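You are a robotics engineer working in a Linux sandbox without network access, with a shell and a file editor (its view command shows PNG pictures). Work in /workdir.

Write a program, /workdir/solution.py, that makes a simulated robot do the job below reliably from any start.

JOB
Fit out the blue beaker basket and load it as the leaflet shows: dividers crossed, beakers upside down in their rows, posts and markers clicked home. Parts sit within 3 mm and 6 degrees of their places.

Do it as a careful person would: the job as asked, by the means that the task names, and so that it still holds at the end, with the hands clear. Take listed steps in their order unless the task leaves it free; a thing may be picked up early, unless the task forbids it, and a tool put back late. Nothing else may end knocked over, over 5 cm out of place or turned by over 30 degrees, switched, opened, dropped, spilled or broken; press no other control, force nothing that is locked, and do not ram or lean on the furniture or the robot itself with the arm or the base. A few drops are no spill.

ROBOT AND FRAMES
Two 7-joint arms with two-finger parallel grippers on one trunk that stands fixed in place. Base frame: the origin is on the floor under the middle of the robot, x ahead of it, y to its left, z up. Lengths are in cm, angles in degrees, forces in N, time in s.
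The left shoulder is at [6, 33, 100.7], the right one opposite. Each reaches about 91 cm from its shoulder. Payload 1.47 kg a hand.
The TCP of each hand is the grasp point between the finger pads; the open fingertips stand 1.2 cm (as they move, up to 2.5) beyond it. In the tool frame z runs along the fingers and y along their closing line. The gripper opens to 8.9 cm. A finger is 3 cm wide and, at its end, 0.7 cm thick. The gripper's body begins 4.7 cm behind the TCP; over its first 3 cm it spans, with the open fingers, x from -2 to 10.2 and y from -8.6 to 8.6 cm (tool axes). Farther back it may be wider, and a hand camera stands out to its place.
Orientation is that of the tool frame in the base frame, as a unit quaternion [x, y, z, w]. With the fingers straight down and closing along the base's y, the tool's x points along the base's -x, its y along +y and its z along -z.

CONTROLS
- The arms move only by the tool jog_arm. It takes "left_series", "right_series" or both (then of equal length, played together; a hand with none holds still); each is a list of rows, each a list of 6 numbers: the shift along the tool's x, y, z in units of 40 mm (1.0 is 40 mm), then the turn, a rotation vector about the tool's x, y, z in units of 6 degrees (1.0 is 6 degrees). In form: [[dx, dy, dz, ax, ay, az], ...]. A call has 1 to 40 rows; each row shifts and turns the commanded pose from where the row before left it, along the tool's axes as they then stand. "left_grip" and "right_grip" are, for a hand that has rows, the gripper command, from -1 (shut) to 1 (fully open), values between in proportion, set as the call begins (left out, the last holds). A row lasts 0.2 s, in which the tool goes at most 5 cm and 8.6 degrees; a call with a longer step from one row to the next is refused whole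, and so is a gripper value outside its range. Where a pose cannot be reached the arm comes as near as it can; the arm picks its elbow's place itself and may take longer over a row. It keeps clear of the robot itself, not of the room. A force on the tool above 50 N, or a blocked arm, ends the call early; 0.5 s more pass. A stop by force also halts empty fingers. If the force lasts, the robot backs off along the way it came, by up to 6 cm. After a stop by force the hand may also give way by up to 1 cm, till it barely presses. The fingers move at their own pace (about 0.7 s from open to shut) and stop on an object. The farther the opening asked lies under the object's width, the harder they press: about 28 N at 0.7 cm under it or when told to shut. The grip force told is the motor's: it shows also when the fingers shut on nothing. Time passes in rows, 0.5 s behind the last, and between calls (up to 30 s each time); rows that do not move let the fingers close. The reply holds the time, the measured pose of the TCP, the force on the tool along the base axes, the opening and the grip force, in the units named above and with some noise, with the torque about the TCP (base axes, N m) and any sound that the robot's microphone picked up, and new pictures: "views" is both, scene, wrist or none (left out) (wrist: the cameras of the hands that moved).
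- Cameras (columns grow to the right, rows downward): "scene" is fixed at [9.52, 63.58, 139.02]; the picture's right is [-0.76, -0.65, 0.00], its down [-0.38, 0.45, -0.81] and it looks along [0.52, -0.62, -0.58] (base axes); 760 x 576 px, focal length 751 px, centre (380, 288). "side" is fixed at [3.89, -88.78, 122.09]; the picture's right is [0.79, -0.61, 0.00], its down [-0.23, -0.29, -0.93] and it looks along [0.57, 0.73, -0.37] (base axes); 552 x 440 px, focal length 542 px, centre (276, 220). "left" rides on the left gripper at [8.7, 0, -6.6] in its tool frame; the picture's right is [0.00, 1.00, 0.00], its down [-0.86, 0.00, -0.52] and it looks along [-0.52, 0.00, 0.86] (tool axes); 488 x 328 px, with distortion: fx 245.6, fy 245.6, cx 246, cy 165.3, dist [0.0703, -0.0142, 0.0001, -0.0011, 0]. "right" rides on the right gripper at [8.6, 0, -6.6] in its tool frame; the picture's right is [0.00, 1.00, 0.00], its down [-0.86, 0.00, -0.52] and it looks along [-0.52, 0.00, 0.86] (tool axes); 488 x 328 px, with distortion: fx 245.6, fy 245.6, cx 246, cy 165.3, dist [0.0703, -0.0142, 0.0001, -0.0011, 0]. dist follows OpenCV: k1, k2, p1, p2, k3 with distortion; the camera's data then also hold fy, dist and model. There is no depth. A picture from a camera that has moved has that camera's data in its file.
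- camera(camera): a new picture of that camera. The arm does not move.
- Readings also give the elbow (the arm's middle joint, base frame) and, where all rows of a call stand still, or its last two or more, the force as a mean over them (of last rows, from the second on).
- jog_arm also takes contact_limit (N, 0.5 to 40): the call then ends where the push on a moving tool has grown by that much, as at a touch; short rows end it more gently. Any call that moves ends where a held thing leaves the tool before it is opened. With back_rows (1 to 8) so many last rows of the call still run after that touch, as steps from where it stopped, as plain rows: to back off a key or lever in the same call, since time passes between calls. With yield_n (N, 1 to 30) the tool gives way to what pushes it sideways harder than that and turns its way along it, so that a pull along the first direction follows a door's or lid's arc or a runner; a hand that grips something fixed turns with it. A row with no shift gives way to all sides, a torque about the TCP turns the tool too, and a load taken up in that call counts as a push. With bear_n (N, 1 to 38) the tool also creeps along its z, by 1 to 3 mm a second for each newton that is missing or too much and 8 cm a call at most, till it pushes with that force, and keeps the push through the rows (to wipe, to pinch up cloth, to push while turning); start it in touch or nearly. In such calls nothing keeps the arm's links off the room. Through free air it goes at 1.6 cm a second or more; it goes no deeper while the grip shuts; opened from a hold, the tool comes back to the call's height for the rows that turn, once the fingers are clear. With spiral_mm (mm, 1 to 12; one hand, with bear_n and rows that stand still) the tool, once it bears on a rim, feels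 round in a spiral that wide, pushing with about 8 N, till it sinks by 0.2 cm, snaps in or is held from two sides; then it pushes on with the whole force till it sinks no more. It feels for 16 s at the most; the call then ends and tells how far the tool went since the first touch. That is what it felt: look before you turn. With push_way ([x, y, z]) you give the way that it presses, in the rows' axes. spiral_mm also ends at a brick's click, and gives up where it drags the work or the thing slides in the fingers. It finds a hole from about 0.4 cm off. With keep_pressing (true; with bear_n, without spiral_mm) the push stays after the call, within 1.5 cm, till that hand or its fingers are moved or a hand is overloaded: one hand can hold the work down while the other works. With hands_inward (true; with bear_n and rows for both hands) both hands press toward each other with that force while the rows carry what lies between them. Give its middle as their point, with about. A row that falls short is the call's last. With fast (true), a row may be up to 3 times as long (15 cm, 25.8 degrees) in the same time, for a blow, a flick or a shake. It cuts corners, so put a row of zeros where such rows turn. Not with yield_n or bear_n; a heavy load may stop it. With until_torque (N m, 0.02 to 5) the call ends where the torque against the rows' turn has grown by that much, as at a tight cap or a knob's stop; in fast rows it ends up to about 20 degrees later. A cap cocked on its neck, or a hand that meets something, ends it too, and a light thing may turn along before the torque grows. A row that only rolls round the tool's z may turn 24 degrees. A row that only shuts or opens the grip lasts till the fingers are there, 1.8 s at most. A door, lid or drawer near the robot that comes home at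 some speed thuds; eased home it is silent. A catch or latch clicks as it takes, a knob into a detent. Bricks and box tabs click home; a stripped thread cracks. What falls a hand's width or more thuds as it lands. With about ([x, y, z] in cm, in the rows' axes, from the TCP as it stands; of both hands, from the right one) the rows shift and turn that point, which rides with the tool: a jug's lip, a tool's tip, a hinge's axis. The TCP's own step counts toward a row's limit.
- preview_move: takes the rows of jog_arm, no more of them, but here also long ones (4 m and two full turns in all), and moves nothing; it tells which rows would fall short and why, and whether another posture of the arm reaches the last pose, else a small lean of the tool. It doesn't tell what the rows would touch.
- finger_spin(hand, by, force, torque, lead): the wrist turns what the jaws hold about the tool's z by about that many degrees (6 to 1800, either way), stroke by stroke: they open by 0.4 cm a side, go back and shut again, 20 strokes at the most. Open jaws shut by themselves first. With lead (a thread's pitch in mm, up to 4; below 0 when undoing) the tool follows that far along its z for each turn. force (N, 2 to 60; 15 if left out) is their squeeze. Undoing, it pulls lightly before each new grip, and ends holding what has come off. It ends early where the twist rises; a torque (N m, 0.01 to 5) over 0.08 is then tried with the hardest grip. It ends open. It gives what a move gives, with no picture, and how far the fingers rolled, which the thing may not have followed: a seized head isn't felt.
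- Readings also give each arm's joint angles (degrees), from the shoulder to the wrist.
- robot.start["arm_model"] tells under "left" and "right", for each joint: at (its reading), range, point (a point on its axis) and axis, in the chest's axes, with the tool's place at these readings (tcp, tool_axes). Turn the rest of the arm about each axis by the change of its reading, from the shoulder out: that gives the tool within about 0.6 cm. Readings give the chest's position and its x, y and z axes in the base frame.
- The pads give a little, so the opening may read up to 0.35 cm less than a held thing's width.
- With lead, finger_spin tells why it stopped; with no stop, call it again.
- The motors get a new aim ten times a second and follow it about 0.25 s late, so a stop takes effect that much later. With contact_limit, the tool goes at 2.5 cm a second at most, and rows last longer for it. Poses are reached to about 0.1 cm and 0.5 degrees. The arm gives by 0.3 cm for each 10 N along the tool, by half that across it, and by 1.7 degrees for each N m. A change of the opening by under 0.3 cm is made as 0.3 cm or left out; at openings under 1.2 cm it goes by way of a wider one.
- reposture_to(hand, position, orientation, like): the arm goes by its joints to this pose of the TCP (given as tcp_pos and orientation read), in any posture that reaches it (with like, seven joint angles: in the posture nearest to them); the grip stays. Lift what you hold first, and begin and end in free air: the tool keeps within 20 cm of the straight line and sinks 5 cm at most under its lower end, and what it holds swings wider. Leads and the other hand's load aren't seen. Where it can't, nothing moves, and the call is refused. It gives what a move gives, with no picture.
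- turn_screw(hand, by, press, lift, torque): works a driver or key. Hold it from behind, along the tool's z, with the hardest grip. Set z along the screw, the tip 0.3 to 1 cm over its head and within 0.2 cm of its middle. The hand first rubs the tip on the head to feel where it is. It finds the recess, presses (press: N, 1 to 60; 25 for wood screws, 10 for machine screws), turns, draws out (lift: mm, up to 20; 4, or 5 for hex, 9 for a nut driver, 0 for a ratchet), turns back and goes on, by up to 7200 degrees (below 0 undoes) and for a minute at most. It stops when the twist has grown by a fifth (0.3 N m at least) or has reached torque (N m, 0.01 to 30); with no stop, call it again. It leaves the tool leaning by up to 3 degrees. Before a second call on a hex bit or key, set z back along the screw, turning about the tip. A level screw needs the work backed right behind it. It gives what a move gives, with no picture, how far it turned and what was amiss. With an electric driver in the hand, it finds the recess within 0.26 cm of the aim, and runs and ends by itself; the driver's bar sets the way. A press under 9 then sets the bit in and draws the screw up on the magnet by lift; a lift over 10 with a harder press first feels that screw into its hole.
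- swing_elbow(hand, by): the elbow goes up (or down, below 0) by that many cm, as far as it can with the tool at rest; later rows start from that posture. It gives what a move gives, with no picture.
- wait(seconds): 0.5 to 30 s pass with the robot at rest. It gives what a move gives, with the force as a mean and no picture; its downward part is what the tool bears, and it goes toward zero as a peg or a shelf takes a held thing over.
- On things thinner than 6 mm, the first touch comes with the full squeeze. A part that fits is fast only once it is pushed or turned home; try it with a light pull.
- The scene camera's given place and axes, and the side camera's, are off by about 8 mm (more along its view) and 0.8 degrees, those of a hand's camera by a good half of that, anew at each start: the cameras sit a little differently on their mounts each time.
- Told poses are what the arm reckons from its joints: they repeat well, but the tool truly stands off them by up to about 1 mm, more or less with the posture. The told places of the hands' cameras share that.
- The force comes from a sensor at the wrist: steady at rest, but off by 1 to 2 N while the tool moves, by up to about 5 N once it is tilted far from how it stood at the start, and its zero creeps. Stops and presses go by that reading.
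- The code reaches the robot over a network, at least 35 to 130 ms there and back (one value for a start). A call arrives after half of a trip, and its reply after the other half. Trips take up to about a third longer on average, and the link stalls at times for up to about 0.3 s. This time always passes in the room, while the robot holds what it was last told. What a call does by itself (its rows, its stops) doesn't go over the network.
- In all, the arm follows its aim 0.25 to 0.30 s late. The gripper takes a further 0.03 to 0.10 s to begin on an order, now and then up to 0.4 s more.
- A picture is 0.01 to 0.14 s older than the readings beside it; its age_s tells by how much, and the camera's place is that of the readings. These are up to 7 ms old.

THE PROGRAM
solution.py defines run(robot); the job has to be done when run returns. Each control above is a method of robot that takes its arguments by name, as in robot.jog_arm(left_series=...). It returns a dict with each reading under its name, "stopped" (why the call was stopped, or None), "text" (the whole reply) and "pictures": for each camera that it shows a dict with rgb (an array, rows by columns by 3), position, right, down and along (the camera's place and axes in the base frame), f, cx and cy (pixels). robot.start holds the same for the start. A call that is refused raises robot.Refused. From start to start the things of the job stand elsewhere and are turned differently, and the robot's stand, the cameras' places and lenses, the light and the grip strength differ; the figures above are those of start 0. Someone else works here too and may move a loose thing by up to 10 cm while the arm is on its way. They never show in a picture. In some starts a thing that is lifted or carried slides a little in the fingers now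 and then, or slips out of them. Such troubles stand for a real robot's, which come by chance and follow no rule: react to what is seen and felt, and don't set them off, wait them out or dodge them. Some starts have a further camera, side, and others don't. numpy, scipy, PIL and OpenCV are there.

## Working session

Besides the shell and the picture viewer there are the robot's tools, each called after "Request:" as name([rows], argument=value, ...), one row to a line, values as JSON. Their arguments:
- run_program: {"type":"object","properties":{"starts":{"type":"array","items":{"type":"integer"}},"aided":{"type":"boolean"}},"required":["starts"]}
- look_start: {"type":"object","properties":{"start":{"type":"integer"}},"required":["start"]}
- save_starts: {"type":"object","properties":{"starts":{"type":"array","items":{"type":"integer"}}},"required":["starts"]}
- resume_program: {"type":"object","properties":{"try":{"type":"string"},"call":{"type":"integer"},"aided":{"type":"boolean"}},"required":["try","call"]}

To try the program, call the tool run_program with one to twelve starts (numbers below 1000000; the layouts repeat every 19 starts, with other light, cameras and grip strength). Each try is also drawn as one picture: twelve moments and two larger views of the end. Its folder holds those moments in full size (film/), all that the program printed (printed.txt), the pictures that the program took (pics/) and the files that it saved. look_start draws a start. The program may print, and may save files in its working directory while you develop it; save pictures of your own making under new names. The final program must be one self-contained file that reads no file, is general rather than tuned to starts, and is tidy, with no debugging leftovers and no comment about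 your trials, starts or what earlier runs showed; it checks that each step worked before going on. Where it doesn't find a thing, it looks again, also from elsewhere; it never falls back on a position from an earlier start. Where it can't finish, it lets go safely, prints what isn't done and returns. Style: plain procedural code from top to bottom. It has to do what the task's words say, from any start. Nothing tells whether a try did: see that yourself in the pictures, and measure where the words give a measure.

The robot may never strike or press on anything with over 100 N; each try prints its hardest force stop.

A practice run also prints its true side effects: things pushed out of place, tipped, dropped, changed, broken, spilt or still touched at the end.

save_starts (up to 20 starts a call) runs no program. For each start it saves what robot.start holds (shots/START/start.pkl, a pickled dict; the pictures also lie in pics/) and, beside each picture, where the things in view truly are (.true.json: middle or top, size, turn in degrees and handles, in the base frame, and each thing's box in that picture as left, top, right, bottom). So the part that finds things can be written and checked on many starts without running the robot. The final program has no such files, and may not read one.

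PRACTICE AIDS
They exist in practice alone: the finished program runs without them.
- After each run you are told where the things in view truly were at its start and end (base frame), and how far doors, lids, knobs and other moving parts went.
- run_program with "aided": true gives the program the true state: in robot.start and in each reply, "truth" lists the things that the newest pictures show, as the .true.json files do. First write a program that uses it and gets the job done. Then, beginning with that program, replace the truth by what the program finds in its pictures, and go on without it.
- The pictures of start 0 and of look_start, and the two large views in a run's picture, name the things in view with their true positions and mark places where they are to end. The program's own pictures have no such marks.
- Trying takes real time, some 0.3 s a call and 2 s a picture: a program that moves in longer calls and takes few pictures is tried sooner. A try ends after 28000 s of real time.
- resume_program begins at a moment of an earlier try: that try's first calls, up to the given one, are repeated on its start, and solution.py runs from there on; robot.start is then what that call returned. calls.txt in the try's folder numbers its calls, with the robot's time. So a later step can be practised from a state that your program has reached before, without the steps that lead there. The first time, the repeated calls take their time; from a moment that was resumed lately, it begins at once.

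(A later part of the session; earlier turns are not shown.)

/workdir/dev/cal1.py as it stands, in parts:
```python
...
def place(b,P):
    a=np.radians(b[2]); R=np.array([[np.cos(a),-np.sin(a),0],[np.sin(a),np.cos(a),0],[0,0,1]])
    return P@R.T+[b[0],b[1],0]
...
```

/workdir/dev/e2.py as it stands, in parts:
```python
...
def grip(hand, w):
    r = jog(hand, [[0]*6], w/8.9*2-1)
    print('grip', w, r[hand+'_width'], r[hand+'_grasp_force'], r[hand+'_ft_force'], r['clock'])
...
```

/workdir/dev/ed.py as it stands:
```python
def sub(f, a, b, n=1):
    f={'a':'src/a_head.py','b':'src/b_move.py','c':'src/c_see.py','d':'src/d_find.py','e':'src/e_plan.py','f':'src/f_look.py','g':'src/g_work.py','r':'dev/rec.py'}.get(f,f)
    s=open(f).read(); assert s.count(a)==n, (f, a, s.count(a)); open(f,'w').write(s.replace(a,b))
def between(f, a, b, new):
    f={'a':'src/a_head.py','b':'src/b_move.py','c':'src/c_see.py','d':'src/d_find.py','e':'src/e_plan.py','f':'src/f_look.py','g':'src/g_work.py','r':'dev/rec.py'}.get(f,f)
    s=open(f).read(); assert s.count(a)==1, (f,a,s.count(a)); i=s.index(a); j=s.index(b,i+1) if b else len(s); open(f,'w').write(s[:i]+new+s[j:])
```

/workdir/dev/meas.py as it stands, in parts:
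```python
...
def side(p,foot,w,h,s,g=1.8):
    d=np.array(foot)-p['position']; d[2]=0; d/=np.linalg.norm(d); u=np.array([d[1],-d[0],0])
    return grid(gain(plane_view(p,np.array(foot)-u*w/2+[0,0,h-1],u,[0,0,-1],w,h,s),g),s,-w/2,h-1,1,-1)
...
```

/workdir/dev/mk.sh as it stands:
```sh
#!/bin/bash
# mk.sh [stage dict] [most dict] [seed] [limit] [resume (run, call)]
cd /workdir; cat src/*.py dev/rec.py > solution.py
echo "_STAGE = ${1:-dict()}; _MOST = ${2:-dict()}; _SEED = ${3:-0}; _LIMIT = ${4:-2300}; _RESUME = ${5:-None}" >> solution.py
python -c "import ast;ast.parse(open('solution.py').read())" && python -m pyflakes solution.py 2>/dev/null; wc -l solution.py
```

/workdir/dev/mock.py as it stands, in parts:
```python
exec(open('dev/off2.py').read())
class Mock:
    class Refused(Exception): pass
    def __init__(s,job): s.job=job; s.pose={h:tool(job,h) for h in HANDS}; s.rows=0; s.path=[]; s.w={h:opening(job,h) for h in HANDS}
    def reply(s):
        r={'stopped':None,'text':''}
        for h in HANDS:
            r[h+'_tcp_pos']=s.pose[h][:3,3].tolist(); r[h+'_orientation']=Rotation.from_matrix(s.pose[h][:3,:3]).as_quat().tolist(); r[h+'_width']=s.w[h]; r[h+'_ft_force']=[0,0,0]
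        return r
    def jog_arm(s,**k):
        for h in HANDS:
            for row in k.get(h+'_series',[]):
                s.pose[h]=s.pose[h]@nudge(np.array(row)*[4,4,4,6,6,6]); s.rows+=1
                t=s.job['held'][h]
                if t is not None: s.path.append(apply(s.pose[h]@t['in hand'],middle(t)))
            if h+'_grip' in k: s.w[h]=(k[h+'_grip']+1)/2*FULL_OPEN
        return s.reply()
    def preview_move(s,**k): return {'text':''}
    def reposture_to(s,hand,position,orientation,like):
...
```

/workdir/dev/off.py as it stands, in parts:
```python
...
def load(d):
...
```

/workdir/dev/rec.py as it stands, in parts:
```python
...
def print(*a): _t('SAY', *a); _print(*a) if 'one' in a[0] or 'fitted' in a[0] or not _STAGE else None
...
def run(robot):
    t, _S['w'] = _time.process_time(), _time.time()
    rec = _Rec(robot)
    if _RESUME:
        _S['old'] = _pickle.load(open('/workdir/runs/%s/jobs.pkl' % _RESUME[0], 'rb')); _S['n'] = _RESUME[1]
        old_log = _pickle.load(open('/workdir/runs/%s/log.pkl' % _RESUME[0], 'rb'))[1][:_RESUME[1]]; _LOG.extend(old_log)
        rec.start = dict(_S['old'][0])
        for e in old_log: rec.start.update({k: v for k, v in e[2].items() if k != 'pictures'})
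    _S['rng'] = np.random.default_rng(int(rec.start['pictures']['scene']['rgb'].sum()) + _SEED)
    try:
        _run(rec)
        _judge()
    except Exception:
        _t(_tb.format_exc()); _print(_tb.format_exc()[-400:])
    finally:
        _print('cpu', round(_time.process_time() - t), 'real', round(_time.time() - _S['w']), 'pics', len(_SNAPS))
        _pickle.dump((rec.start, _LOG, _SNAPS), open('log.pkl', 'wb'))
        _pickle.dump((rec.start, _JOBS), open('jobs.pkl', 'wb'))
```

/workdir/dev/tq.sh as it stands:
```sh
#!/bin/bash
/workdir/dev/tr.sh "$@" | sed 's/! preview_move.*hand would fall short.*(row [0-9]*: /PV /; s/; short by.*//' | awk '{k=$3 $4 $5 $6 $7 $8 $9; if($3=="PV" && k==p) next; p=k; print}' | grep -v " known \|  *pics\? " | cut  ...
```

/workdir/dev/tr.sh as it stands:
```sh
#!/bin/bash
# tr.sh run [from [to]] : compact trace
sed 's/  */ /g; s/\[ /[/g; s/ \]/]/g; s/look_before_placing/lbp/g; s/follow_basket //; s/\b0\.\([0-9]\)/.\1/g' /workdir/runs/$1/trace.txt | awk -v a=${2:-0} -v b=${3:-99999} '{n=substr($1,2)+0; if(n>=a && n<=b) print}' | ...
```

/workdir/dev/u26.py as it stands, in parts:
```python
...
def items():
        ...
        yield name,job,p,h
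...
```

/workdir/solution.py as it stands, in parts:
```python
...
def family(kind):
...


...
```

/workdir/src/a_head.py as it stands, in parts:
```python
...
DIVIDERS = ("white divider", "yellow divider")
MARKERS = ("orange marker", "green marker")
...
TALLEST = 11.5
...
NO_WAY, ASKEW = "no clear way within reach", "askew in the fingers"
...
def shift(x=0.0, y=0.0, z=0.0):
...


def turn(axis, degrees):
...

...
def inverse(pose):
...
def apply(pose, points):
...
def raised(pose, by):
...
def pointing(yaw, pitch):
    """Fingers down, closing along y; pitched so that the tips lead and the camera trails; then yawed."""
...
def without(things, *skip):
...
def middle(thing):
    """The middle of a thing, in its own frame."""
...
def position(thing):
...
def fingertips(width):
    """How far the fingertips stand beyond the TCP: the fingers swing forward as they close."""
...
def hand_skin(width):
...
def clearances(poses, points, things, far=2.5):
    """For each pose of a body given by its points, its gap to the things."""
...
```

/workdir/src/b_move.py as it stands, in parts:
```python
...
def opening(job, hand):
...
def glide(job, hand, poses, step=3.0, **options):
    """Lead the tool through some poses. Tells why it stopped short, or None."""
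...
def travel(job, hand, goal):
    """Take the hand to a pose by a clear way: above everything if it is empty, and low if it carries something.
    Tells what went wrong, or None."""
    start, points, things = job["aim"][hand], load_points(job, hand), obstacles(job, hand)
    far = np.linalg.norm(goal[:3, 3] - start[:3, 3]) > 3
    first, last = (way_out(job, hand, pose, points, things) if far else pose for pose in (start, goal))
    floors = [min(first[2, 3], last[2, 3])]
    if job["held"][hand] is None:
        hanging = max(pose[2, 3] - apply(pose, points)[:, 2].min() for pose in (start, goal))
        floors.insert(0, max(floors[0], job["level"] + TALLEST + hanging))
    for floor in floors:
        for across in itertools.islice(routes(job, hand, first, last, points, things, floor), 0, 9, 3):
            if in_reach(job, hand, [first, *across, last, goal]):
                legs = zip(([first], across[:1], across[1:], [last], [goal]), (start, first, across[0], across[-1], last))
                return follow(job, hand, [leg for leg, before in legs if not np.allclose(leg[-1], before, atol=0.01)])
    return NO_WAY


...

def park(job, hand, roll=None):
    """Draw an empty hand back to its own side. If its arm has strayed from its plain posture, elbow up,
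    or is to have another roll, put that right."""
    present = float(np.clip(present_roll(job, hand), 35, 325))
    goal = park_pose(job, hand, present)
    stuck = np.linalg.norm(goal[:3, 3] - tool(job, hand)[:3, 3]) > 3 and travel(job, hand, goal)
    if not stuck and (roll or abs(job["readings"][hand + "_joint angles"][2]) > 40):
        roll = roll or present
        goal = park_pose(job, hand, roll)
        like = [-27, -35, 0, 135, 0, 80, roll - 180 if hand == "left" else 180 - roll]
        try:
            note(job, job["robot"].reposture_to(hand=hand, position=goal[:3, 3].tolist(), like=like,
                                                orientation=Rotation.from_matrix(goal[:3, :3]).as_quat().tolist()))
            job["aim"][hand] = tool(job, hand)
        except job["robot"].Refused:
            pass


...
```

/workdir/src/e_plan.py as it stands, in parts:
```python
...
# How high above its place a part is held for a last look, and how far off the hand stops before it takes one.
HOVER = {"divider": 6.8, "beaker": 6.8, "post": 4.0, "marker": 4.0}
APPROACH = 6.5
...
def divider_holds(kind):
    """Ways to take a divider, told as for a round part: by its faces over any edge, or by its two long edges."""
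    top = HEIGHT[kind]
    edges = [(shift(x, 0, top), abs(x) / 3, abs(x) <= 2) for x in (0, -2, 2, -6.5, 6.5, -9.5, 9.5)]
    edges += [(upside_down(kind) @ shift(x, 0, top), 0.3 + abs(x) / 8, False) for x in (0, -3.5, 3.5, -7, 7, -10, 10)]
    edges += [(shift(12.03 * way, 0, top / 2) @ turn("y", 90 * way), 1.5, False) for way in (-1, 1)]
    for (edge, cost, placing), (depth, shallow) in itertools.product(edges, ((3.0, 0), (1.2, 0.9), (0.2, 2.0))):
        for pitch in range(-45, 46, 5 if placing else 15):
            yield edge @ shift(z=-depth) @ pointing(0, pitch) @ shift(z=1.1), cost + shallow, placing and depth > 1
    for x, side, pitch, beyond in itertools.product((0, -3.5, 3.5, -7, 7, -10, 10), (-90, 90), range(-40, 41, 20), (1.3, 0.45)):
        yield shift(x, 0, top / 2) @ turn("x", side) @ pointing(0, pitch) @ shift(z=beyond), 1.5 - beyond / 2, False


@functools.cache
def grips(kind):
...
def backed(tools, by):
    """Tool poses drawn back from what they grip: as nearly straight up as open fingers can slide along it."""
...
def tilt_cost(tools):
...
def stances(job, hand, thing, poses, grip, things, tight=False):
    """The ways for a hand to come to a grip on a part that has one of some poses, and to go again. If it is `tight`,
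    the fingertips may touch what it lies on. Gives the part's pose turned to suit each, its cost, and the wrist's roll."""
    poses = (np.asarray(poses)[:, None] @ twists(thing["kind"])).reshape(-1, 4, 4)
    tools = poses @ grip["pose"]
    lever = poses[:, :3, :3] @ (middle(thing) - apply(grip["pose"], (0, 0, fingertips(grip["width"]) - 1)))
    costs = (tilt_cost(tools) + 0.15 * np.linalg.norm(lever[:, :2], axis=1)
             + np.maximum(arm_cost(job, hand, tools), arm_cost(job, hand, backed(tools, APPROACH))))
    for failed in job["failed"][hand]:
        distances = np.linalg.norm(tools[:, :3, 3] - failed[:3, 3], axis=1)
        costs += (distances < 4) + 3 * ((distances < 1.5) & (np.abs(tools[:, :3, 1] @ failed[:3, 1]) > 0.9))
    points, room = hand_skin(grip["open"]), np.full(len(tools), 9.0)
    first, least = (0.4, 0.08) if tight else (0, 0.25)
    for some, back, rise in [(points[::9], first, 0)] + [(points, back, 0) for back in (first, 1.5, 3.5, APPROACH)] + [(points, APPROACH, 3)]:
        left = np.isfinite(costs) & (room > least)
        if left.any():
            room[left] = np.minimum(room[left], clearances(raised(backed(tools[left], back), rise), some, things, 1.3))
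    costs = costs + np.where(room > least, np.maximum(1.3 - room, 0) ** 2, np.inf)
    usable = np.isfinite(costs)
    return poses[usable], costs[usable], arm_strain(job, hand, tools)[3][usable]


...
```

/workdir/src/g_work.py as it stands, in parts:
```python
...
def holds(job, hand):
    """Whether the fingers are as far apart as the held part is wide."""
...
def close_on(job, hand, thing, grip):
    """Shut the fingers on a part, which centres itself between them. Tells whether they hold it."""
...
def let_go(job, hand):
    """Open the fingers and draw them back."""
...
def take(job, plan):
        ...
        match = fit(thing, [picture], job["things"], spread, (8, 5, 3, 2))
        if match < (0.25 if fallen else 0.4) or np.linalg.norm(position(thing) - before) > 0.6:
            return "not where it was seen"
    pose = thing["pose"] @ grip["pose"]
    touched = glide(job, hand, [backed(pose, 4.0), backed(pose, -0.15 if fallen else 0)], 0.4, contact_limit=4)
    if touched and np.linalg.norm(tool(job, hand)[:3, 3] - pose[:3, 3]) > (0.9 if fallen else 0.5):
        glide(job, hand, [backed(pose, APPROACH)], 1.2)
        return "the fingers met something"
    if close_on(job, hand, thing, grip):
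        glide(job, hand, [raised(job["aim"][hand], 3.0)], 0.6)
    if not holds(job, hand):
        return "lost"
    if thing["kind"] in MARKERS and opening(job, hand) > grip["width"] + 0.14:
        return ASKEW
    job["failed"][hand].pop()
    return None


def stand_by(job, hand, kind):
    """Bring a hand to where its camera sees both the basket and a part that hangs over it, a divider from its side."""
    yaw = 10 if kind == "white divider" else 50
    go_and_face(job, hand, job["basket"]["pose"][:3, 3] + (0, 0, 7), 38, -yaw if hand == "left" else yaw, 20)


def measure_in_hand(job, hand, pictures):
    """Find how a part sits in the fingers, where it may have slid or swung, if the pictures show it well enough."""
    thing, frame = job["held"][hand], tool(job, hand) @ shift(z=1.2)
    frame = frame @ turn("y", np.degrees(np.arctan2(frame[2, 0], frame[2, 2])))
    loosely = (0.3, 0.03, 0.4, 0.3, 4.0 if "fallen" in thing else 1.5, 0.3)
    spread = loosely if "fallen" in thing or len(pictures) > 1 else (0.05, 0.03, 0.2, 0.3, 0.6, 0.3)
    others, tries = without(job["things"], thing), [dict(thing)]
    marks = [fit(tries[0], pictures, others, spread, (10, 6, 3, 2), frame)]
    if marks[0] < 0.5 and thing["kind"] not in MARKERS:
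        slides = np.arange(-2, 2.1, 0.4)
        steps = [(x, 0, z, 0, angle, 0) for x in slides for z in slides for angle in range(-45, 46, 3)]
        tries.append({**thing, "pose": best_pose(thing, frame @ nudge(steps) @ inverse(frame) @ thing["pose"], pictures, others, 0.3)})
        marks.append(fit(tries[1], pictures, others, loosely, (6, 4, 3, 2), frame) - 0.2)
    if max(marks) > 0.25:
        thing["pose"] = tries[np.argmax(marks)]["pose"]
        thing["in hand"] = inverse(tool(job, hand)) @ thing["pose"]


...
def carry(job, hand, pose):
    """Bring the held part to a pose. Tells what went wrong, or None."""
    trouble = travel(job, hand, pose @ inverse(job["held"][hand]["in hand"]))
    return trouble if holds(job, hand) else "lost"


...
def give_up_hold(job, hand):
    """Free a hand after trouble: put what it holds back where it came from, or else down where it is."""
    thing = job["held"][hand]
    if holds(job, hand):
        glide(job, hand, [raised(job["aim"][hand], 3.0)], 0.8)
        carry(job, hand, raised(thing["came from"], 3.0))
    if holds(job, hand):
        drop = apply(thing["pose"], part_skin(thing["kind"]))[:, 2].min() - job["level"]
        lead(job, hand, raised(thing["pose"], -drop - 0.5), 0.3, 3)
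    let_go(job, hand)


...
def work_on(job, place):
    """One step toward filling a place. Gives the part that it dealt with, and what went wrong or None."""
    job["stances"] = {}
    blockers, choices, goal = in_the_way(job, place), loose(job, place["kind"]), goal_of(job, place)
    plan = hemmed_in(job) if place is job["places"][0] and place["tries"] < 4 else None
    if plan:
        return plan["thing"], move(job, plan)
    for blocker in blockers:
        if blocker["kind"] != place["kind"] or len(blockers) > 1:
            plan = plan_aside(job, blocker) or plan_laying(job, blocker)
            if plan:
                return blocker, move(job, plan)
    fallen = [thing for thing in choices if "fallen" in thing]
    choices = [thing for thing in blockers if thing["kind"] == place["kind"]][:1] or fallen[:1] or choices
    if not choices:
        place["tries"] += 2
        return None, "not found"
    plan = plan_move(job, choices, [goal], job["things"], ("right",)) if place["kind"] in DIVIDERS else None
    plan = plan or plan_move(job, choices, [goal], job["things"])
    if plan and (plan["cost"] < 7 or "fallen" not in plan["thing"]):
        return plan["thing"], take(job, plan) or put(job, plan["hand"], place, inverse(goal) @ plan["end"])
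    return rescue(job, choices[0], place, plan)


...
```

Request:
resume_program(try="020_start104", call=57, aided=true)

```text
start 104: the program ran to its end; ended at 310 s after 137 calls; force stops 0; side effects: none; picture: runs/022_start104/film.png
truly, at the start (base frame, cm): beaker basket middle [51.8, 10.0, 76.2], turned -90.0 degrees; yellow divider middle [48.0, -23.9, 77.3], turned -105.0 degrees; white divider middle [44.1, -22.9, 77.3], turned -105.0 degrees; yellow divider middle [40.3, -21.8, 77.3], turned -105.0 degrees; white divider middle [36.4, -20.8, 77.3], turned -105.0 degrees; red beaker middle [57.6, 39.5, 79.2], turned 90.0 degrees; red beaker middle [48.4, 48.0, 79.2], turned 90.0 degrees; red beaker middle [66.8, 31.0, 79.2], turned 90.0 degrees; white beaker middle [48.4, 31.0, 78.7], turned 90.0 degrees; white beaker middle [66.8, 48.0, 78.7], turned 90.0 degrees; white beaker middle [57.6, 48.0, 78.7], turned 90.0 degrees; steel beaker middle [66.8, 39.5, 78.2], turned 90.0 degrees; steel beaker middle [57.6, 31.0, 78.2], turned 90.0 degrees; steel beaker middle [48.4, 39.5, 78.2], turned 90.0 degrees; stacking post middle [37.7, 49.5, 79.1], turned 90.0 degrees; stacking post middle [37.7, 45.3, 79.1], turned 90.0 degrees
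truly, at the end (base frame, cm): beaker basket middle [52.3, 10.1, 76.2], turned -90.0 degrees; yellow divider middle [48.1, -24.0, 77.3], turned -105.0 degrees; white divider middle [44.2, -22.9, 77.3], turned -105.0 degrees; yellow divider middle [40.4, -21.9, 77.3], turned -105.0 degrees; white divider middle [32.4, 9.6, 74.1], turned -92.0 degrees; red beaker middle [57.6, 39.5, 79.2], turned 90.0 degrees; red beaker middle [48.4, 48.0, 79.2], turned 90.0 degrees; red beaker middle [66.8, 31.0, 79.2], turned 90.0 degrees; white beaker middle [48.4, 31.0, 78.7], turned 90.0 degrees; white beaker middle [66.8, 48.0, 78.7], turned 90.0 degrees; white beaker middle [57.6, 48.0, 78.7], turned 90.0 degrees; steel beaker middle [66.8, 39.5, 78.2], turned 90.0 degrees; steel beaker middle [57.6, 31.0, 78.2], turned 90.0 degrees; steel beaker middle [48.4, 39.5, 78.2], turned 90.0 degrees; stacking post middle [37.7, 49.5, 79.1], turned 90.0 degrees; stacking post middle [37.7, 45.3, 79.1], turned 90.0 degrees
m 1.3 p 0 pr 0.00 | w 6.73 stop z 0.03 F 1.3 | z 0.03 F 1.3 | w 5.39 z 0.33 F 5.0 | lifted w 5.39 [32.3, 10.2, 74.1] 90 [32.5, 10.1, 75.9] 90
m 1.3 p 0 pr 0.20 | w 6.67 stop z 0.05 F 0.5 | z 0.01 F 3.8 | w 5.39 z 0.28 F 8.9 | lifted w 5.39 [32.5, 10.1, 74.1] 90 [32.5, 10.0, 75.7] 90
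m 0.6 p 0 pr 0.00 | w 6.01 stop z 0.08 F 1.8 | z 0.08 F 1.8 | w 5.39 z 0.17 F 2.9 | lifted w 5.39 [32.5, 10.1, 74.1] 90 [32.4, 10.1, 76.0] 90
m 0.6 p 0 pr 0.20 | w 6.01 stop z 0.06 F 0.5 | z 0.03 F 3.4 | w 5.39 z 0.17 F 5.3 | lifted w 5.39 [32.4, 10.1, 74.1] 90 [32.4, 10.0, 75.8] 91
m 2.6 p 0 pr 0.00 | w 8.00 stop z -0.00 F 1.5 | z -0.00 F 1.5 | w 5.39 z 0.66 F 12.7 | lifted w 5.39 [32.4, 10.0, 74.1] 90 [32.3, 9.9, 75.5] 90
m 1.3 p 20 pr 0.00 | w 6.67 stop z 0.54 F 0.6 | z 0.54 F 0.6 | w 5.39 z 0.81 F 5.1 | lifted w 5.39 [32.3, 10.0, 74.1] 90 [32.3, 9.9, 75.9] 90
m 1.3 p 20 pr 0.20 | w 6.67 stop z 0.59 F 0.9 | z 0.55 F 3.3 | w 5.39 z 0.78 F 6.8 | lifted w 5.39 [32.4, 9.9, 74.1] 90 [32.4, 9.8, 75.8] 91
m 1.3 p 0 pr -0.10 | w 6.67 stop z 0.04 F 1.7 | z 0.14 F 0.2 | w 5.39 z 0.32 F 2.8 | lifted w 5.39 [32.4, 9.8, 74.1] 90 [32.4, 9.7, 75.9] 91
m 1.3 p 0 pr 0.45 | w 6.67 stop z 0.04 F 0.5 | z -0.04 F 6.3 | w 5.39 z 0.30 F 12.6 | lifted w 5.39 [32.4, 9.8, 74.1] 90 [32.4, 9.7, 75.4] 90
m 1.3 p 7 pr 0.00 | w 6.67 stop z 0.20 F 0.7 | z 0.20 F 0.7 | w 5.39 z 0.49 F 5.2 | lifted w 5.39 [32.4, 9.7, 74.1] 90 [32.4, 9.7, 75.9] 90
m 1.3 p 0 pr 0.00 | w 6.67 stop z 0.07 F 0.4 | z 0.07 F 0.4 | w 5.39 z 0.33 F 5.1 | lifted w 5.39 [32.4, 9.7, 74.1] 90 [32.4, 9.6, 75.9] 90
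level 73.98814626961469
Traceback (most recent call last):
  File "solution.py", line 2208, in run
    _run(rec)
    ~~~~^^^^^
  File "solution.py", line 2046, in run
    fill_places(job)
    ~~~~~~~~~~~^^^^^
  File "solution.py", line 2250, in fill_places
    _print('level', L); raise TimeoutError
                        ^^^^^^^^^^^^^^^^^^
TimeoutError

cpu 1 real 174 pics 23
```

```bash
cd /workdir && cat > dev/w2.py <<'E'
import pickle,glob,re,numpy as np,collections
R=collections.defaultdict(list)
for d in sorted(glob.glob('runs/01[3-9]_*')+glob.glob('runs/020_*')):
    try: s,l,sn=pickle.load(open(d+'/log.pkl','rb'))
    except Exception as e: continue
    del sn
    cur=None
    for line in open(d+'/trace.txt'):
        m=re.match(r'\[(\d+) \S+ TAKE (.*?) (left|right) tilt (-?\d+)->.* w ([\d.]+) ',line)
        if m: cur=m.groups()
        m=re.match(r'\[(\d+) \S+\s+grip ([lr]) ([\d.]+)',line)
        if m and cur:
            n=int(m.group(1)); h=cur[2]
            if n<len(l) and h+'_series' in l[n][1] and len(l[n][1][h+'_series'])in(5,6):
                f=lambda i:l[i][2][h+'_ft_force'][2]
                R[cur[1].split()[-1] if 'beaker' not in cur[1] else cur[1],cur[4]].append((l[n][2][h+'_width']-float(cur[4]),f(n)-f(n-3),f(n)-f(n-2),d[5:],n))
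            cur=None
for k,v in sorted(R.items()):
    a=np.array([x[:3] for x in v]); q=lambda c:np.percentile(a[:,c],[0,2,50,98,100]).round(2)
    print(k,len(v),'dw',q(0),'dF',q(1),[ (x[3],x[4],round(x[0],2),round(x[1],1)) for x in v if x[1]<np.median(a[:,1])-.9 or x[0]>np.median(a[:,0])+.17][:5])
E
python dev/w2.py
```

```text
Traceback (most recent call last):
  File "/workdir/dev/w2.py", line 16, in <module>
    R[cur[1].split()[-1] if 'beaker' not in cur[1] else cur[1],cur[4]].append((l[n][2][h+'_width']-float(cur[4]),f(n)-f(n-3),f(n)-f(n-2),d[5:],n))
                                                                                                                      ~^^^^^
  File "/workdir/dev/w2.py", line 15, in <lambda>
    f=lambda i:l[i][2][h+'_ft_force'][2]
               ~~~~~~~^^^^^^^^^^^^^^^
KeyError: 'right_ft_force'
```

```bash
cd /workdir && sed -i "s/f=lambda i:l\[i\]\[2\]\[h+'_ft_force'\]\[2\]/f=lambda i:next(l[j][2][h+'_ft_force'][2] for j in range(i,0,-1) if h+'_ft_force' in l[j][2])/" dev/w2.py && python dev/w2.py
```

```text
('divider', '0.3') 197 dw [-0.04 -0.04 -0.01  0.    0.  ] dF [-1.3 -1.  -0.5  0.1  0.3] []
('divider', '5.4') 3 dw [-0.03 -0.03  0.    0.    0.  ] dF [-1.1  -1.07 -0.3  -0.3  -0.3 ] []
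('marker', '2.0') 109 dw [-0.11 -0.05 -0.02  0.01  0.96] dF [-10.9  -0.9  -0.2   0.3   0.4] [('014_start3', 684, 0.96, -10.9)]
('post', '1.3') 1 dw [0.06 0.06 0.06 0.06 0.06] dF [-0.7 -0.7 -0.7 -0.7 -0.7] []
('post', '1.9') 202 dw [-0.1  -0.04 -0.02  0.27  0.37] dF [-2.7  -1.59 -0.3   0.2   0.4 ] [('020_start109', 646, 0.34, -2.5), ('020_start109', 770, 0.28, -2.4), ('020_start109', 1053, 0.31, -2.7), ('020_start109', 1200, 0.31, -2.0), ('020_start110', 391, 0.37, -1.6)]
('red beaker', '5.0') 158 dw [-4.32 -0.24 -0.04  0.04  0.06] dF [-1.6  -1.3  -0.5  -0.01  0.3 ] [('014_start7', 211, -0.04, -1.6)]
('red beaker', '5.1') 1 dw [-0.1 -0.1 -0.1 -0.1 -0.1] dF [-0.8 -0.8 -0.8 -0.8 -0.8] []
('red beaker', '5.6') 1 dw [-0.03 -0.03 -0.03 -0.03 -0.03] dF [-0.7 -0.7 -0.7 -0.7 -0.7] []
('red beaker', '6.1') 3 dw [-0.14 -0.13  0.02  0.02  0.02] dF [-0.7  -0.7  -0.7  -0.51 -0.5 ] []
('red beaker', '6.2') 1 dw [-0.16 -0.16 -0.16 -0.16 -0.16] dF [-0.9 -0.9 -0.9 -0.9 -0.9] []
('steel beaker', '4.9') 148 dw [-0.26 -0.25 -0.06  0.03  0.1 ] dF [-1.7  -1.31 -0.9  -0.39 -0.3 ] []
('steel beaker', '5.0') 2 dw [-0.25 -0.25 -0.21 -0.16 -0.16] dF [-1.   -0.99 -0.7  -0.41 -0.4 ] []
('steel beaker', '5.1') 4 dw [-0.2  -0.2  -0.12  0.02  0.03] dF [-1.2  -1.19 -0.95 -0.81 -0.8 ] []
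('steel beaker', '5.2') 2 dw [-0.05 -0.05 -0.02 -0.    0.  ] dF [-0.9 -0.9 -0.8 -0.7 -0.7] []
('steel beaker', '6.1') 1 dw [-0.14 -0.14 -0.14 -0.14 -0.14] dF [-0.5 -0.5 -0.5 -0.5 -0.5] []
('white beaker', '5.0') 173 dw [-3.01 -0.2  -0.01  0.08  0.12] dF [-1.7  -1.26 -0.7   0.16  0.3 ] [('015_start68', 230, -0.17, -1.7)]
```

```bash
cd /workdir && sed "s/(l\[n\]\[2\]\[h+'_width'\]-float/(l[n-1][2][h+'_width']-float/" dev/w2.py > dev/w3.py && python dev/w3.py | cut -c1-330
```

```text
('divider', '0.3') 197 dw [-0.04 -0.04 -0.01  0.02  0.03] dF [-1.3 -1.  -0.5  0.1  0.3] []
('divider', '5.4') 3 dw [-0.03 -0.03  0.    0.    0.  ] dF [-1.1  -1.07 -0.3  -0.3  -0.3 ] []
('marker', '2.0') 109 dw [-0.11 -0.05 -0.02  0.01  0.88] dF [-10.9  -0.9  -0.2   0.3   0.4] [('014_start3', 684, 0.88, -10.9)]
('post', '1.3') 1 dw [0.06 0.06 0.06 0.06 0.06] dF [-0.7 -0.7 -0.7 -0.7 -0.7] []
('post', '1.9') 202 dw [-0.1  -0.04 -0.02  0.27  0.37] dF [-2.7  -1.59 -0.3   0.2   0.4 ] [('020_start109', 646, 0.28, -2.5), ('020_start109', 770, 0.28, -2.4), ('020_start109', 1053, 0.28, -2.7), ('020_start109', 1200, 0.28, -2.0), ('020_start110', 391, 0.37, -1.6)]
('red beaker', '5.0') 158 dw [-0.25 -0.24 -0.04  0.04  0.06] dF [-1.6  -1.3  -0.5  -0.01  0.3 ] [('014_start7', 211, -0.04, -1.6)]
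('red beaker', '5.1') 1 dw [-0.1 -0.1 -0.1 -0.1 -0.1] dF [-0.8 -0.8 -0.8 -0.8 -0.8] []
('red beaker', '5.6') 1 dw [-0.03 -0.03 -0.03 -0.03 -0.03] dF [-0.7 -0.7 -0.7 -0.7 -0.7] []
('red beaker', '6.1') 3 dw [-0.14 -0.13  0.02  0.02  0.02] dF [-0.7  -0.7  -0.7  -0.51 -0.5 ] []
('red beaker', '6.2') 1 dw [-0.16 -0.16 -0.16 -0.16 -0.16] dF [-0.9 -0.9 -0.9 -0.9 -0.9] []
('steel beaker', '4.9') 148 dw [-0.26 -0.23 -0.06  0.03  0.1 ] dF [-1.7  -1.31 -0.9  -0.39 -0.3 ] []
('steel beaker', '5.0') 2 dw [-0.25 -0.25 -0.21 -0.16 -0.16] dF [-1.   -0.99 -0.7  -0.41 -0.4 ] []
('steel beaker', '5.1') 4 dw [-0.14 -0.14 -0.1   0.02  0.03] dF [-1.2  -1.19 -0.95 -0.81 -0.8 ] []
('steel beaker', '5.2') 2 dw [-0.05 -0.05 -0.02 -0.    0.  ] dF [-0.9 -0.9 -0.8 -0.7 -0.7] []
('steel beaker', '6.1') 1 dw [-0.14 -0.14 -0.14 -0.14 -0.14] dF [-0.5 -0.5 -0.5 -0.5 -0.5] []
('white beaker', '5.0') 173 dw [-0.2  -0.17 -0.01  0.08  0.12] dF [-1.7  -1.26 -0.7   0.16  0.3 ] [('015_start68', 230, -0.17, -1.7)]
```

```bash
cd /workdir && cp -r src old/src_020 && cat > dev/e50.py <<'E'
exec(open('dev/ed.py').read())
# carry dividers level and high
sub('e','HOVER = {"divider": 6.8,','HOVER = {"divider": 9.0,')
sub('b','''    """Take the hand to a pose by a clear way: above everything if it is empty, and low if it carries something.
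    Tells what went wrong, or None."""''','''    """Take the hand to a pose by a clear way: above everything if it is empty, and low if it carries something,
    except for a divider, which can slide far down in the fingers. Tells what went wrong, or None."""''')
sub('b','''        floors.insert(0, max(floors[0], job["level"] + TALLEST + hanging))
''','''        floors.insert(0, max(floors[0], job["level"] + TALLEST + hanging))
    elif job["held"][hand]["kind"] in DIVIDERS:
        floors.insert(0, max(first[2, 3], last[2, 3]))
''')
sub('g','(0, 0, 7), 38,','(0, 0, 8), 38,')
sub('g','''        slides = np.arange(-2, 2.1, 0.4)
        steps = [(x, 0, z, 0, angle, 0) for x in slides for z in slides for angle in range(-45, 46, 3)]
''','''        slides = itertools.product(np.arange(-2, 2.1, 0.4), np.arange(-2, 3.7, 0.4), range(-45, 46, 3))
        steps = [(x, 0, z, 0, angle, 0) for x, z, angle in slides]
''')
# strayed arm
sub('b','''def park(job, hand, roll=None):
    """Draw an empty hand back to its own side. If its arm has strayed from its plain posture, elbow up,
    or is to have another roll, put that right."""''','''def strayed(job, hand):
    """Whether an arm has left its plain posture, elbow up."""
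    return abs(job["readings"][hand + "_joint angles"][2]) > 40


def park(job, hand, roll=None):
    """Draw a hand back to its own side. If its arm has strayed or is to have another roll, put that right."""''')
sub('b','(roll or abs(job["readings"][hand + "_joint angles"][2]) > 40)','(roll or strayed(job, hand))')
sub('g','''    trouble = travel(job, hand, pose @ inverse(job["held"][hand]["in hand"]))
''','''    goal = pose @ inverse(job["held"][hand]["in hand"])
    trouble = travel(job, hand, goal)
    if trouble == NO_WAY and strayed(job, hand):
        park(job, hand)
        trouble = travel(job, hand, goal)
''')
# put-down
sub('g','''    """Free a hand after trouble: put what it holds back where it came from, or else down where it is."""
    thing = job["held"][hand]
    if holds(job, hand):
        glide(job, hand, [raised(job["aim"][hand], 3.0)], 0.8)
        carry(job, hand, raised(thing["came from"], 3.0))
''','''    """Free a hand after trouble: put what it holds back where it came from, or else down where it is."""
    thing = job["held"][hand]
    if holds(job, hand):
        glide(job, hand, [raised(job["aim"][hand], 3.0)], 0.8)
        back = raised(thing["came from"], 3.0)
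        if np.isinf(tilt_cost(back @ inverse(thing["in hand"]))):
            back = shift(*(apply(back, middle(thing)) - position(thing))[:2]) @ thing["pose"]
        carry(job, hand, back)
''')
# too wide a grip
sub('g','''    if close_on(job, hand, thing, grip):
        glide(job, hand, [raised(job["aim"][hand], 3.0)], 0.6)
    if not holds(job, hand):
        return "lost"
    if thing["kind"] in MARKERS and opening(job, hand) > grip["width"] + 0.14:
        return ASKEW
''','''    if not close_on(job, hand, thing, grip) or opening(job, hand) > 1.04 * grip["width"] + 0.06:
        let_go(job, hand)
        return "the fingers didn't close on it alone"
    glide(job, hand, [raised(job["aim"][hand], 3.0)], 0.6)
    if not holds(job, hand):
        return "lost"
''')
# grips
sub('e','''    for x, side, pitch, beyond in itertools.product((0, -3.5, 3.5, -7, 7, -10, 10), (-90, 90), range(-40, 41, 20), (1.3, 0.45)):
        yield shift(x, 0, top / 2) @ turn("x", side) @ pointing(0, pitch) @ shift(z=beyond), 1.5 - beyond / 2, False
''','''    for x, side, pitch, beyond in itertools.product((0, -3.5, 3.5, -7, 7, -10, 10), (-90, 90), range(-40, 41, 20), (1.3, 0.45)):
        for slant in (0, -20, 20):
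            tips = turn("x", side + slant) @ pointing(0, pitch) @ shift(z=beyond + top / 2 * np.sin(np.radians(abs(slant))))
            yield shift(x, 0, top / 2) @ tips, 1.5 - beyond / 2 + abs(slant) / 15, False
''')
sub('e','''    for some, back, rise in [(points[::9], first, 0)] + [(points, back, 0) for back in (first, 1.5, 3.5, APPROACH)] + [(points, APPROACH, 3)]:
        left = np.isfinite(costs) & (room > least)
        if left.any():
            room[left] = np.minimum(room[left], clearances(raised(backed(tools[left], back), rise), some, things, 1.3))
''','''    checks = [(points[::9], first, 0, things), (points, APPROACH, 3, things)]
    checks += [(points, back, 0, things) for back in (first, 1.5, 3.5, APPROACH)]
    if tight:
        shutting = np.r_[points + (0, 0, fingertips(grip["width"]) - fingertips(grip["open"])), hand_skin(grip["width"])]
        checks.append((shutting, first, 0, without(things, job["table"])))
    for some, back, rise, near in checks:
        left = np.isfinite(costs) & (room > least)
        if left.any():
            room[left] = np.minimum(room[left], clearances(raised(backed(tools[left], back), rise), some, near, 1.3))
''')
sub('e','''    the fingertips may touch what it lies on. Gives''','''    the fingertips may touch what it lies on, but mustn't catch on anything as they shut.
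    Gives''')
sub('g','''    fallen = [thing for thing in choices if "fallen" in thing]
    choices = [thing for thing in blockers if thing["kind"] == place["kind"]][:1] or fallen[:1] or choices
''','''    fallen = [thing for thing in choices if "fallen" in thing]
    first = fallen[:1] if place["tries"] < 5 else without(choices, *fallen)
    choices = [thing for thing in blockers if thing["kind"] == place["kind"]][:1] or first or fallen[:1] or choices
''')
E
python dev/e50.py && python dev/w1.py 020_start109 180; python dev/w1.py 020_start105 320;  python dev/w1.py 020_start110 383 | head -8; grep -n "WORK post" runs/020_start109/trace.txt | head
```

```text
white divider [ 45.23 -26.42  76.27] [[ 0.22  0.56  0.8 ]
 [-0.97  0.09  0.21]
 [ 0.05 -0.82  0.57]]
8 1.0894694328308105
   right tilt 14 yaw -76 w 5.2 cost 4.9(2.6) at [-7.  -0.8  3. ] tool [ 43.4 -19.6  76.8]
   left tilt 14 yaw 103 w 5.2 cost 4.9(2.6) at [7.  0.8 3. ] tool [ 43.4 -19.6  76.8]
   right tilt 14 yaw 103 w 5.2 cost 4.9(2.6) at [7.  0.8 3. ] tool [ 43.4 -19.6  76.8]
   left tilt 14 yaw -76 w 5.2 cost 5.3(2.6) at [-7.  -0.8  3. ] tool [ 43.4 -19.6  76.8]
   right tilt 14 yaw -76 w 5.2 cost 5.7(2.6) at [-10.   -0.8   3. ] tool [ 42.8 -16.7  76.6]
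   left tilt 14 yaw 103 w 5.2 cost 5.7(2.6) at [10.   0.8  3. ] tool [ 42.8 -16.7  76.6]
   right tilt 14 yaw 103 w 5.2 cost 5.7(2.6) at [10.   0.8  3. ] tool [ 42.8 -16.7  76.6]
   left tilt 14 yaw -76 w 5.2 cost 6.0(2.6) at [-10.   -0.8   3. ] tool [ 42.8 -16.7  76.6]
direct None
relay right tilt 14 yaw -76 w 5.2 cost 5.7(2.6) at [-7.  -0.8  3. ] tool [ 43.4 -19.6  76.8] 1.3162264823913574
yellow divider [52.28 -7.43 74.59] [[ 1.    0.    0.02]
 [-0.02 -0.17  0.98]
 [ 0.01 -0.98 -0.17]]
8 0.9068019390106201
   left tilt 9 yaw -1 w 5.4 cost 3.8(1.3) at [-7.  -1.7  2.7] tool [45.3 -7.  76.3]
   right tilt 9 yaw -1 w 5.4 cost 3.8(1.3) at [-7.  -1.7  2.7] tool [45.3 -7.  76.3]
   left tilt 9 yaw 178 w 5.4 cost 3.8(1.3) at [7.  1.7 2.7] tool [45.3 -7.  76.3]
   right tilt 9 yaw 178 w 5.4 cost 3.8(1.3) at [7.  1.7 2.7] tool [45.3 -7.  76.3]
   left tilt 9 yaw -1 w 5.4 cost 4.3(1.3) at [-10.   -1.7   2.7] tool [42.3 -6.9 76.3]
   right tilt 9 yaw -1 w 5.4 cost 4.3(1.3) at [-10.   -1.7   2.7] tool [42.3 -6.9 76.3]
   left tilt 9 yaw 178 w 5.4 cost 4.3(1.3) at [10.   1.7  2.7] tool [42.3 -6.9 76.3]
   right tilt 9 yaw 178 w 5.4 cost 4.3(1.3) at [10.   1.7  2.7] tool [42.3 -6.9 76.3]
direct None
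relay right tilt 9 yaw -1 w 5.4 cost 3.9(1.3) at [-7.  -1.7  2.7] tool [45.3 -7.  76.3] 0.7853798866271973
post [40.3  46.32 76.24] [[ 0.55  0.05  0.83]
 [-0.65 -0.61  0.46]
 [ 0.52 -0.79 -0.3 ]]
122 1.7771070003509521
   left tilt 4 yaw -149 w 1.9 cost 0.5(0.3) at [1.4 0.  4.1] tool [40.3 46.4 77.6]
   left tilt 4 yaw -149 w 1.9 cost 0.8(0.0) at [1.4 0.  5.8] tool [41.7 47.2 77.1]
   left tilt 18 yaw -152 w 1.9 cost 0.9(0.3) at [1.4 0.  4.5] tool [40.8 46.4 77.6]
   left tilt 18 yaw -149 w 1.9 cost 0.9(0.0) at [1.4 0.  6.2] tool [42.  47.4 77. ]
371:[523 958s] WORK post 1
392:[555 1009s] WORK post 1
408:[580 1048s] WORK post 1
448:[638 1161s] WORK post 2
577:[762 1496s] WORK post 3
696:[904 1852s] WORK post 4
807:[1042 2205s] WORK post 5
904:[1189 2611s] WORK post 6
```

```bash
cd /workdir && python dev/w1.py 020_start109 638 | tail -16; python dev/w1.py 020_start110 383 | tail -2; python dev/m1.py | tail -3; dev/mk.sh "dict()" "dict()" 0 2300 "('020_start109',180)"; cat >> dev/stop.py <<'E'

_plain_work = work_on
def work_on(job, place):
    if family(place['kind']) in _UNTIL: raise TimeoutError
    return _plain_work(job, place)
E
cat dev/stop.py >> solution.py; echo "_UNTIL=('beaker',)" >> solution.py
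```

```text
 [-0.3  -0.95  0.02]]
31 1.5513856410980225
   left tilt 7 yaw 88 w 1.9 cost 2.0(1.0) at [2.5 0.  6.2] tool [47.  31.5 77.6]
   left tilt 7 yaw -91 w 1.9 cost 2.0(1.0) at [-2.5  0.   6.2] tool [47.  31.5 77.6]
   left tilt 7 yaw 88 w 1.9 cost 2.1(1.3) at [2.5 0.  4.5] tool [47.1 33.2 77.6]
   left tilt 7 yaw -91 w 1.9 cost 2.1(1.3) at [-2.5  0.   4.5] tool [47.1 33.2 77.6]
   left tilt 7 yaw 88 w 1.9 cost 2.5(1.4) at [2.5 0.  2.8] tool [47.1 34.9 77.5]
   left tilt 7 yaw -91 w 1.9 cost 2.5(1.4) at [-2.5  0.   2.8] tool [47.1 34.9 77.5]
   left tilt 17 yaw 88 w 1.9 cost 2.8(1.0) at [2.4 0.  5.6] tool [47.  32.1 77.5]
   left tilt 17 yaw -91 w 1.9 cost 2.8(1.0) at [-2.4  0.   5.6] tool [47.  32.1 77.5]
   left tilt 16 yaw 88 w 1.9 cost 2.8(1.0) at [2.4 0.  6.8] tool [47.  30.9 77.5]
   right tilt 16 yaw 88 w 1.9 cost 2.8(1.0) at [2.4 0.  6.8] tool [47.  30.9 77.5]
   left tilt 16 yaw -91 w 1.9 cost 2.8(1.0) at [-2.4  0.   6.8] tool [47.  30.9 77.5]
   right tilt 16 yaw -91 w 1.9 cost 2.8(1.0) at [-2.4  0.   6.8] tool [47.  30.9 77.5]
direct None
relay left tilt 7 yaw 88 w 1.9 cost 3.1(1.4) at [2.5 0.  2.8] tool [47.1 34.9 77.5] 10.491865634918213
direct left tilt 59 yaw -146 w 1.9 cost 7.4(1.0) at [1.9 0.  7.8] tool [43.3 48.5 77. ]
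relay left tilt 4 yaw -149 w 1.9 cost 3.7(0.3) at [1.4 0.  4.1] tool [40.3 46.4 77.6] 3.822709560394287
015_start74 73 orange marker None None rows 37 inset 3.3..8.2 min 3.3  zmax 11.5 t 8.0
015_start74 204 red beaker None None rows 3 inset 33.1..32.2 min 32.2  zmax 7.5 t 0.2
015_start74 207 white beaker None None rows 3 inset 23.3..24.1 min 23.3  zmax 7.5 t 0.5
2238 solution.py
```

Request:
resume_program(try="020_start109", call=180, aided=true)

```text
start 109: the program ran to its end; ended at 492 s after 98 calls; force stops 0; side effects: none; picture: runs/023_start109/film.png
truly, at the start (base frame, cm): beaker basket middle [56.8, 0.0, 76.2], turned -90.0 degrees; yellow divider middle [52.0, -35.1, 77.3], turned -79.0 degrees; white divider middle [48.1, -35.8, 77.3], turned -79.0 degrees; yellow divider middle [44.2, -36.6, 77.3], turned -79.0 degrees; white divider middle [40.2, -37.3, 77.3], turned -79.0 degrees; red beaker middle [61.8, 29.2, 79.2], turned 89.0 degrees; red beaker middle [52.7, 37.9, 79.2], turned 89.0 degrees; red beaker middle [70.8, 20.5, 79.2], turned 89.0 degrees; white beaker middle [52.4, 20.9, 78.7], turned 89.0 degrees; white beaker middle [71.1, 37.5, 78.7], turned 89.0 degrees; white beaker middle [61.9, 37.7, 78.7], turned 89.0 degrees; steel beaker middle [71.0, 29.0, 78.2], turned 89.0 degrees; steel beaker middle [61.6, 20.7, 78.2], turned 89.0 degrees; steel beaker middle [52.6, 29.4, 78.2], turned 89.0 degrees; stacking post middle [42.7, 39.5, 79.1], turned 90.0 degrees; stacking post middle [42.7, 35.3, 79.1], turned 90.0 degrees
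truly, at the end (base frame, cm): beaker basket middle [56.9, 0.1, 76.2], turned -90.0 degrees; yellow divider middle [57.2, -3.9, 77.2], turned 0.0 degrees; white divider middle [61.3, 0.1, 77.2], turned -90.0 degrees; yellow divider middle [57.3, 4.1, 77.2], turned 0.0 degrees; white divider middle [53.3, 0.1, 77.2], turned 90.0 degrees; red beaker middle [61.8, 29.2, 79.2], turned 89.0 degrees; red beaker middle [52.7, 37.9, 79.2], turned 89.0 degrees; red beaker middle [70.8, 20.5, 79.2], turned 89.0 degrees; white beaker middle [52.4, 20.9, 78.7], turned 89.0 degrees; white beaker middle [71.1, 37.5, 78.7], turned 89.0 degrees; white beaker middle [61.9, 37.7, 78.7], turned 89.0 degrees; steel beaker middle [71.0, 29.0, 78.2], turned 89.0 degrees; steel beaker middle [61.6, 20.7, 78.2], turned 89.0 degrees; steel beaker middle [52.6, 29.4, 78.2], turned 89.0 degrees; stacking post middle [42.7, 39.5, 79.1], turned 90.0 degrees; stacking post middle [42.7, 35.3, 79.1], turned 90.0 degrees
   ~~~~^^^^^
  File "solution.py", line 2068, in run
    fill_places(job)
    ~~~~~~~~~~~^^^^^
  File "solution.py", line 2051, in fill_places
    thing, trouble = work_on(job, place)
                     ~~~~~~~^^^^^^^^^^^^
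  File "solution.py", line 2242, in work_on
    if family(place['kind']) in _UNTIL: raise TimeoutError
                                        ^^^^^^^^^^^^^^^^^^
TimeoutError

cpu 5 real 168 pics 13
```

```bash
cd /workdir && dev/tq.sh 023_start109 | head -50; sed -i 's/_t(_tb.format_exc()); _print(_tb.format_exc()\[-400:\])/_t(_tb.format_exc()); _print("halted" if _tb.format_exc().endswith("TimeoutError\\n") else _tb.format_exc()[-400:])/' dev/rec.py; cat > dev/res.sh <<'E'
#!/bin/bash
# res.sh run call until
cd /workdir; dev/mk.sh "${4:-dict()}" "${5:-dict()}" ${6:-0} 2300 "('$1',$2)"; cat dev/stop.py >> solution.py; echo "_UNTIL=('$3',)" >> solution.py
E
chmod +x dev/res.sh; dev/res.sh 020_start105 239 beaker
```

```text
[180 0s] WORK white divider 3
[180 0s] TAKE white divider right tilt 14->14 yaw -76->-76 w 5.2 cost 5.7(2.6) from [45.2 -26.4 76.3] to relay
[186 351s] fit take white divider q .88 [0. -.04 .01 -.3 .27 .05] T [-.07 -.06 .08] tilt 56/56
[187 356s] glide take r 4 STOP err [-.08 -0. .28] F [0. .3 .6] w 6.43
[188 357s] grip r 5.17 27.5
[189 359s] PASS False (np.float64(.7), array([-7.01, -.94, 3.04]), array([.23, -0. , 3.73]))
[199 371s] fit measure_in_hand white divider q .86 [-.02 .02 -.14 .11 .37 .28] T [-.08 -.02 -.11] tilt 35/36
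[201 376s] grip l .31 24.5
[206 389s] done hand_over None
[210 395s] fit basket q .84 [-.04 .02 0. 0. 0. .07] T [-.03 -0. -.04] tilt 0/0
[213 399s] fit measure_in_hand white divider q .91 [-0. -.04 .25 -.16 .11 .23] T [-.02 -.03 .09] tilt 0/0
[214 402s] glide lead l 4 err [.07 -.07 .07] F [.2 0. .3] w .27
[215 404s] glide lead l 4 err [.03 -.01 .12] F [-.3 -.3 .2] w .27
[216 406s] glide lead l 4 err [.11 .07 .11] F [-.3 1.9 .2] w .31
[217 407s] glide lead l 4 err [.06 -.09 .12] F [-.4 -.3 .4] w .27
[218 410s] glide lead l 7 err [.06 -0. .05] F [.1 -.3 .5] w .27
[219 412s] glide lead l 5 STOP err [.08 -.09 .61] F [-.4 -.3 .9] w .27
[219 412s] SEAT True off [.09 -.19 .11] F [-.4 -.3 .9] []
[221 414s] done put None
[221 414s] WORK yellow divider 1
[221 414s] TAKE yellow divider right tilt 0->0 yaw -79->0 w .3 cost .6(.0) from [52.1 -35.1 77.3] to [57.1 -3.8 74.5]
[231 425s] fit take yellow divider q .89 [-.1 .13 0. 0. 0. -.42] T [-.07 .11 -.01] tilt 0/0
[233 430s] grip r .27 25.0
[239 437s] fit basket q .86 [.03 -.12 0. 0. 0. .2] T [-.1 -.03 -.04] tilt 0/0
[242 438s] fit measure_in_hand yellow divider q .89 [.12 0. .02 -.07 -.23 -.01] T [-.02 .02 -.05] tilt 0/0
[243 444s] glide lead r 7 STOP err [.04 .17 2.91] F [.4 -.2 -.2] w .31
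[243 444s] SEAT False off [.08 .17 3.71] F [.4 -.2 -.2] []
[246 446s] fit basket q .86 [0. .01 0. 0. 0. -.12] T [-.1 -.01 -.04] tilt 0/0
[249 447s] fit measure_in_hand yellow divider q .89 [-.04 0. .01 -.08 -1.36 .03] T [-.04 -0. -.05] tilt 1/1
[250 453s] glide lead r 7 err [-.02 -.03 .17] F [-.2 -.2 -.2] w .27
[251 456s] glide lead r 5 STOP err [-.04 -0. .48] F [.1 -.5 .4] w .31
[251 456s] SEAT True off [-.03 .02 -.02] F [.1 -.5 .4] []
[253 458s] done put None
[253 458s] WORK yellow divider 1
[253 458s] TAKE yellow divider right tilt 0->0 yaw -79->0 w .3 cost .7(.0) from [44.2 -36.7 77.3] to [57.1 4.1 74.5]
[262 466s] fit take yellow divider q .86 [.08 .03 0. 0. 0. .2] T [-.01 -.06 .03] tilt 0/0
[264 472s] grip r .27 25.1
[271 480s] fit basket q .88 [.02 -.03 0. 0. 0. .07] T [-.08 -.04 -.04] tilt 0/0
[274 481s] fit measure_in_hand yellow divider q .89 [-.21 .01 -.65 .1 -.17 .27] T [-.14 .03 .09] tilt 0/0
[275 487s] glide lead r 7 err [-.01 .07 -.04] F [-.1 -.1 -.2] w .27
[276 489s] glide lead r 5 STOP err [-0. .07 .61] F [-.2 -.3 .8] w .27
[276 489s] SEAT True off [.01 .06 .11] F [-.2 -.3 .8] []
[278 492s] done put None
[278 492s] Traceback (most recent call last):
 File "solution.py", line 2230, in run
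 _run(rec)
 ~~~~^^^^^
 File "solution.py", line 2068, in run
 fill_places(job)
 ~~~~~~~~~~~^^^^^
2238 solution.py
```

Request:
resume_program(try="020_start105", call=239, aided=true)

```text
start 105: the program ran to its end; ended at 511 s after 39 calls; force stops 0; side effects: none; picture: runs/024_start105/film.png
truly, at the start (base frame, cm): beaker basket middle [61.8, 10.0, 76.2], turned -90.0 degrees; yellow divider middle [57.3, -19.5, 77.3], turned -82.0 degrees; white divider middle [53.3, -20.0, 77.3], turned -82.0 degrees; yellow divider middle [49.3, -20.6, 77.3], turned -82.0 degrees; white divider middle [45.4, -21.2, 77.3], turned -82.0 degrees; red beaker middle [67.6, 39.5, 79.2], turned 90.0 degrees; red beaker middle [58.4, 48.0, 79.2], turned 90.0 degrees; red beaker middle [76.8, 31.0, 79.2], turned 90.0 degrees; white beaker middle [58.4, 31.0, 78.7], turned 90.0 degrees; white beaker middle [76.8, 48.0, 78.7], turned 90.0 degrees; white beaker middle [67.6, 48.0, 78.7], turned 90.0 degrees; steel beaker middle [76.8, 39.5, 78.2], turned 90.0 degrees; steel beaker middle [67.6, 31.0, 78.2], turned 90.0 degrees; steel beaker middle [58.4, 39.5, 78.2], turned 90.0 degrees; stacking post middle [48.4, 50.1, 79.1], turned 89.0 degrees; stacking post middle [48.3, 45.9, 79.1], turned 89.0 degrees
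truly, at the end (base frame, cm): beaker basket middle [62.1, 10.1, 76.2], turned -90.0 degrees; yellow divider middle [62.4, 6.1, 77.2], turned 0.0 degrees; white divider middle [66.4, 10.1, 77.2], turned -90.0 degrees; yellow divider middle [62.4, 14.1, 77.2], turned 180.0 degrees; white divider middle [58.4, 10.1, 77.2], turned -90.0 degrees; red beaker middle [67.6, 39.5, 79.2], turned 90.0 degrees; red beaker middle [58.4, 48.0, 79.2], turned 90.0 degrees; red beaker middle [76.8, 31.0, 79.2], turned 90.0 degrees; white beaker middle [58.4, 31.0, 78.7], turned 90.0 degrees; white beaker middle [76.8, 48.0, 78.7], turned 90.0 degrees; white beaker middle [67.6, 48.0, 78.7], turned 90.0 degrees; steel beaker middle [76.8, 39.5, 78.2], turned 90.0 degrees; steel beaker middle [67.6, 31.0, 78.2], turned 90.0 degrees; steel beaker middle [58.4, 39.5, 78.2], turned 90.0 degrees; stacking post middle [48.4, 50.1, 79.1], turned 89.0 degrees; stacking post middle [48.3, 45.9, 79.1], turned 89.0 degrees
halted
cpu 4 real 78 pics 5
```

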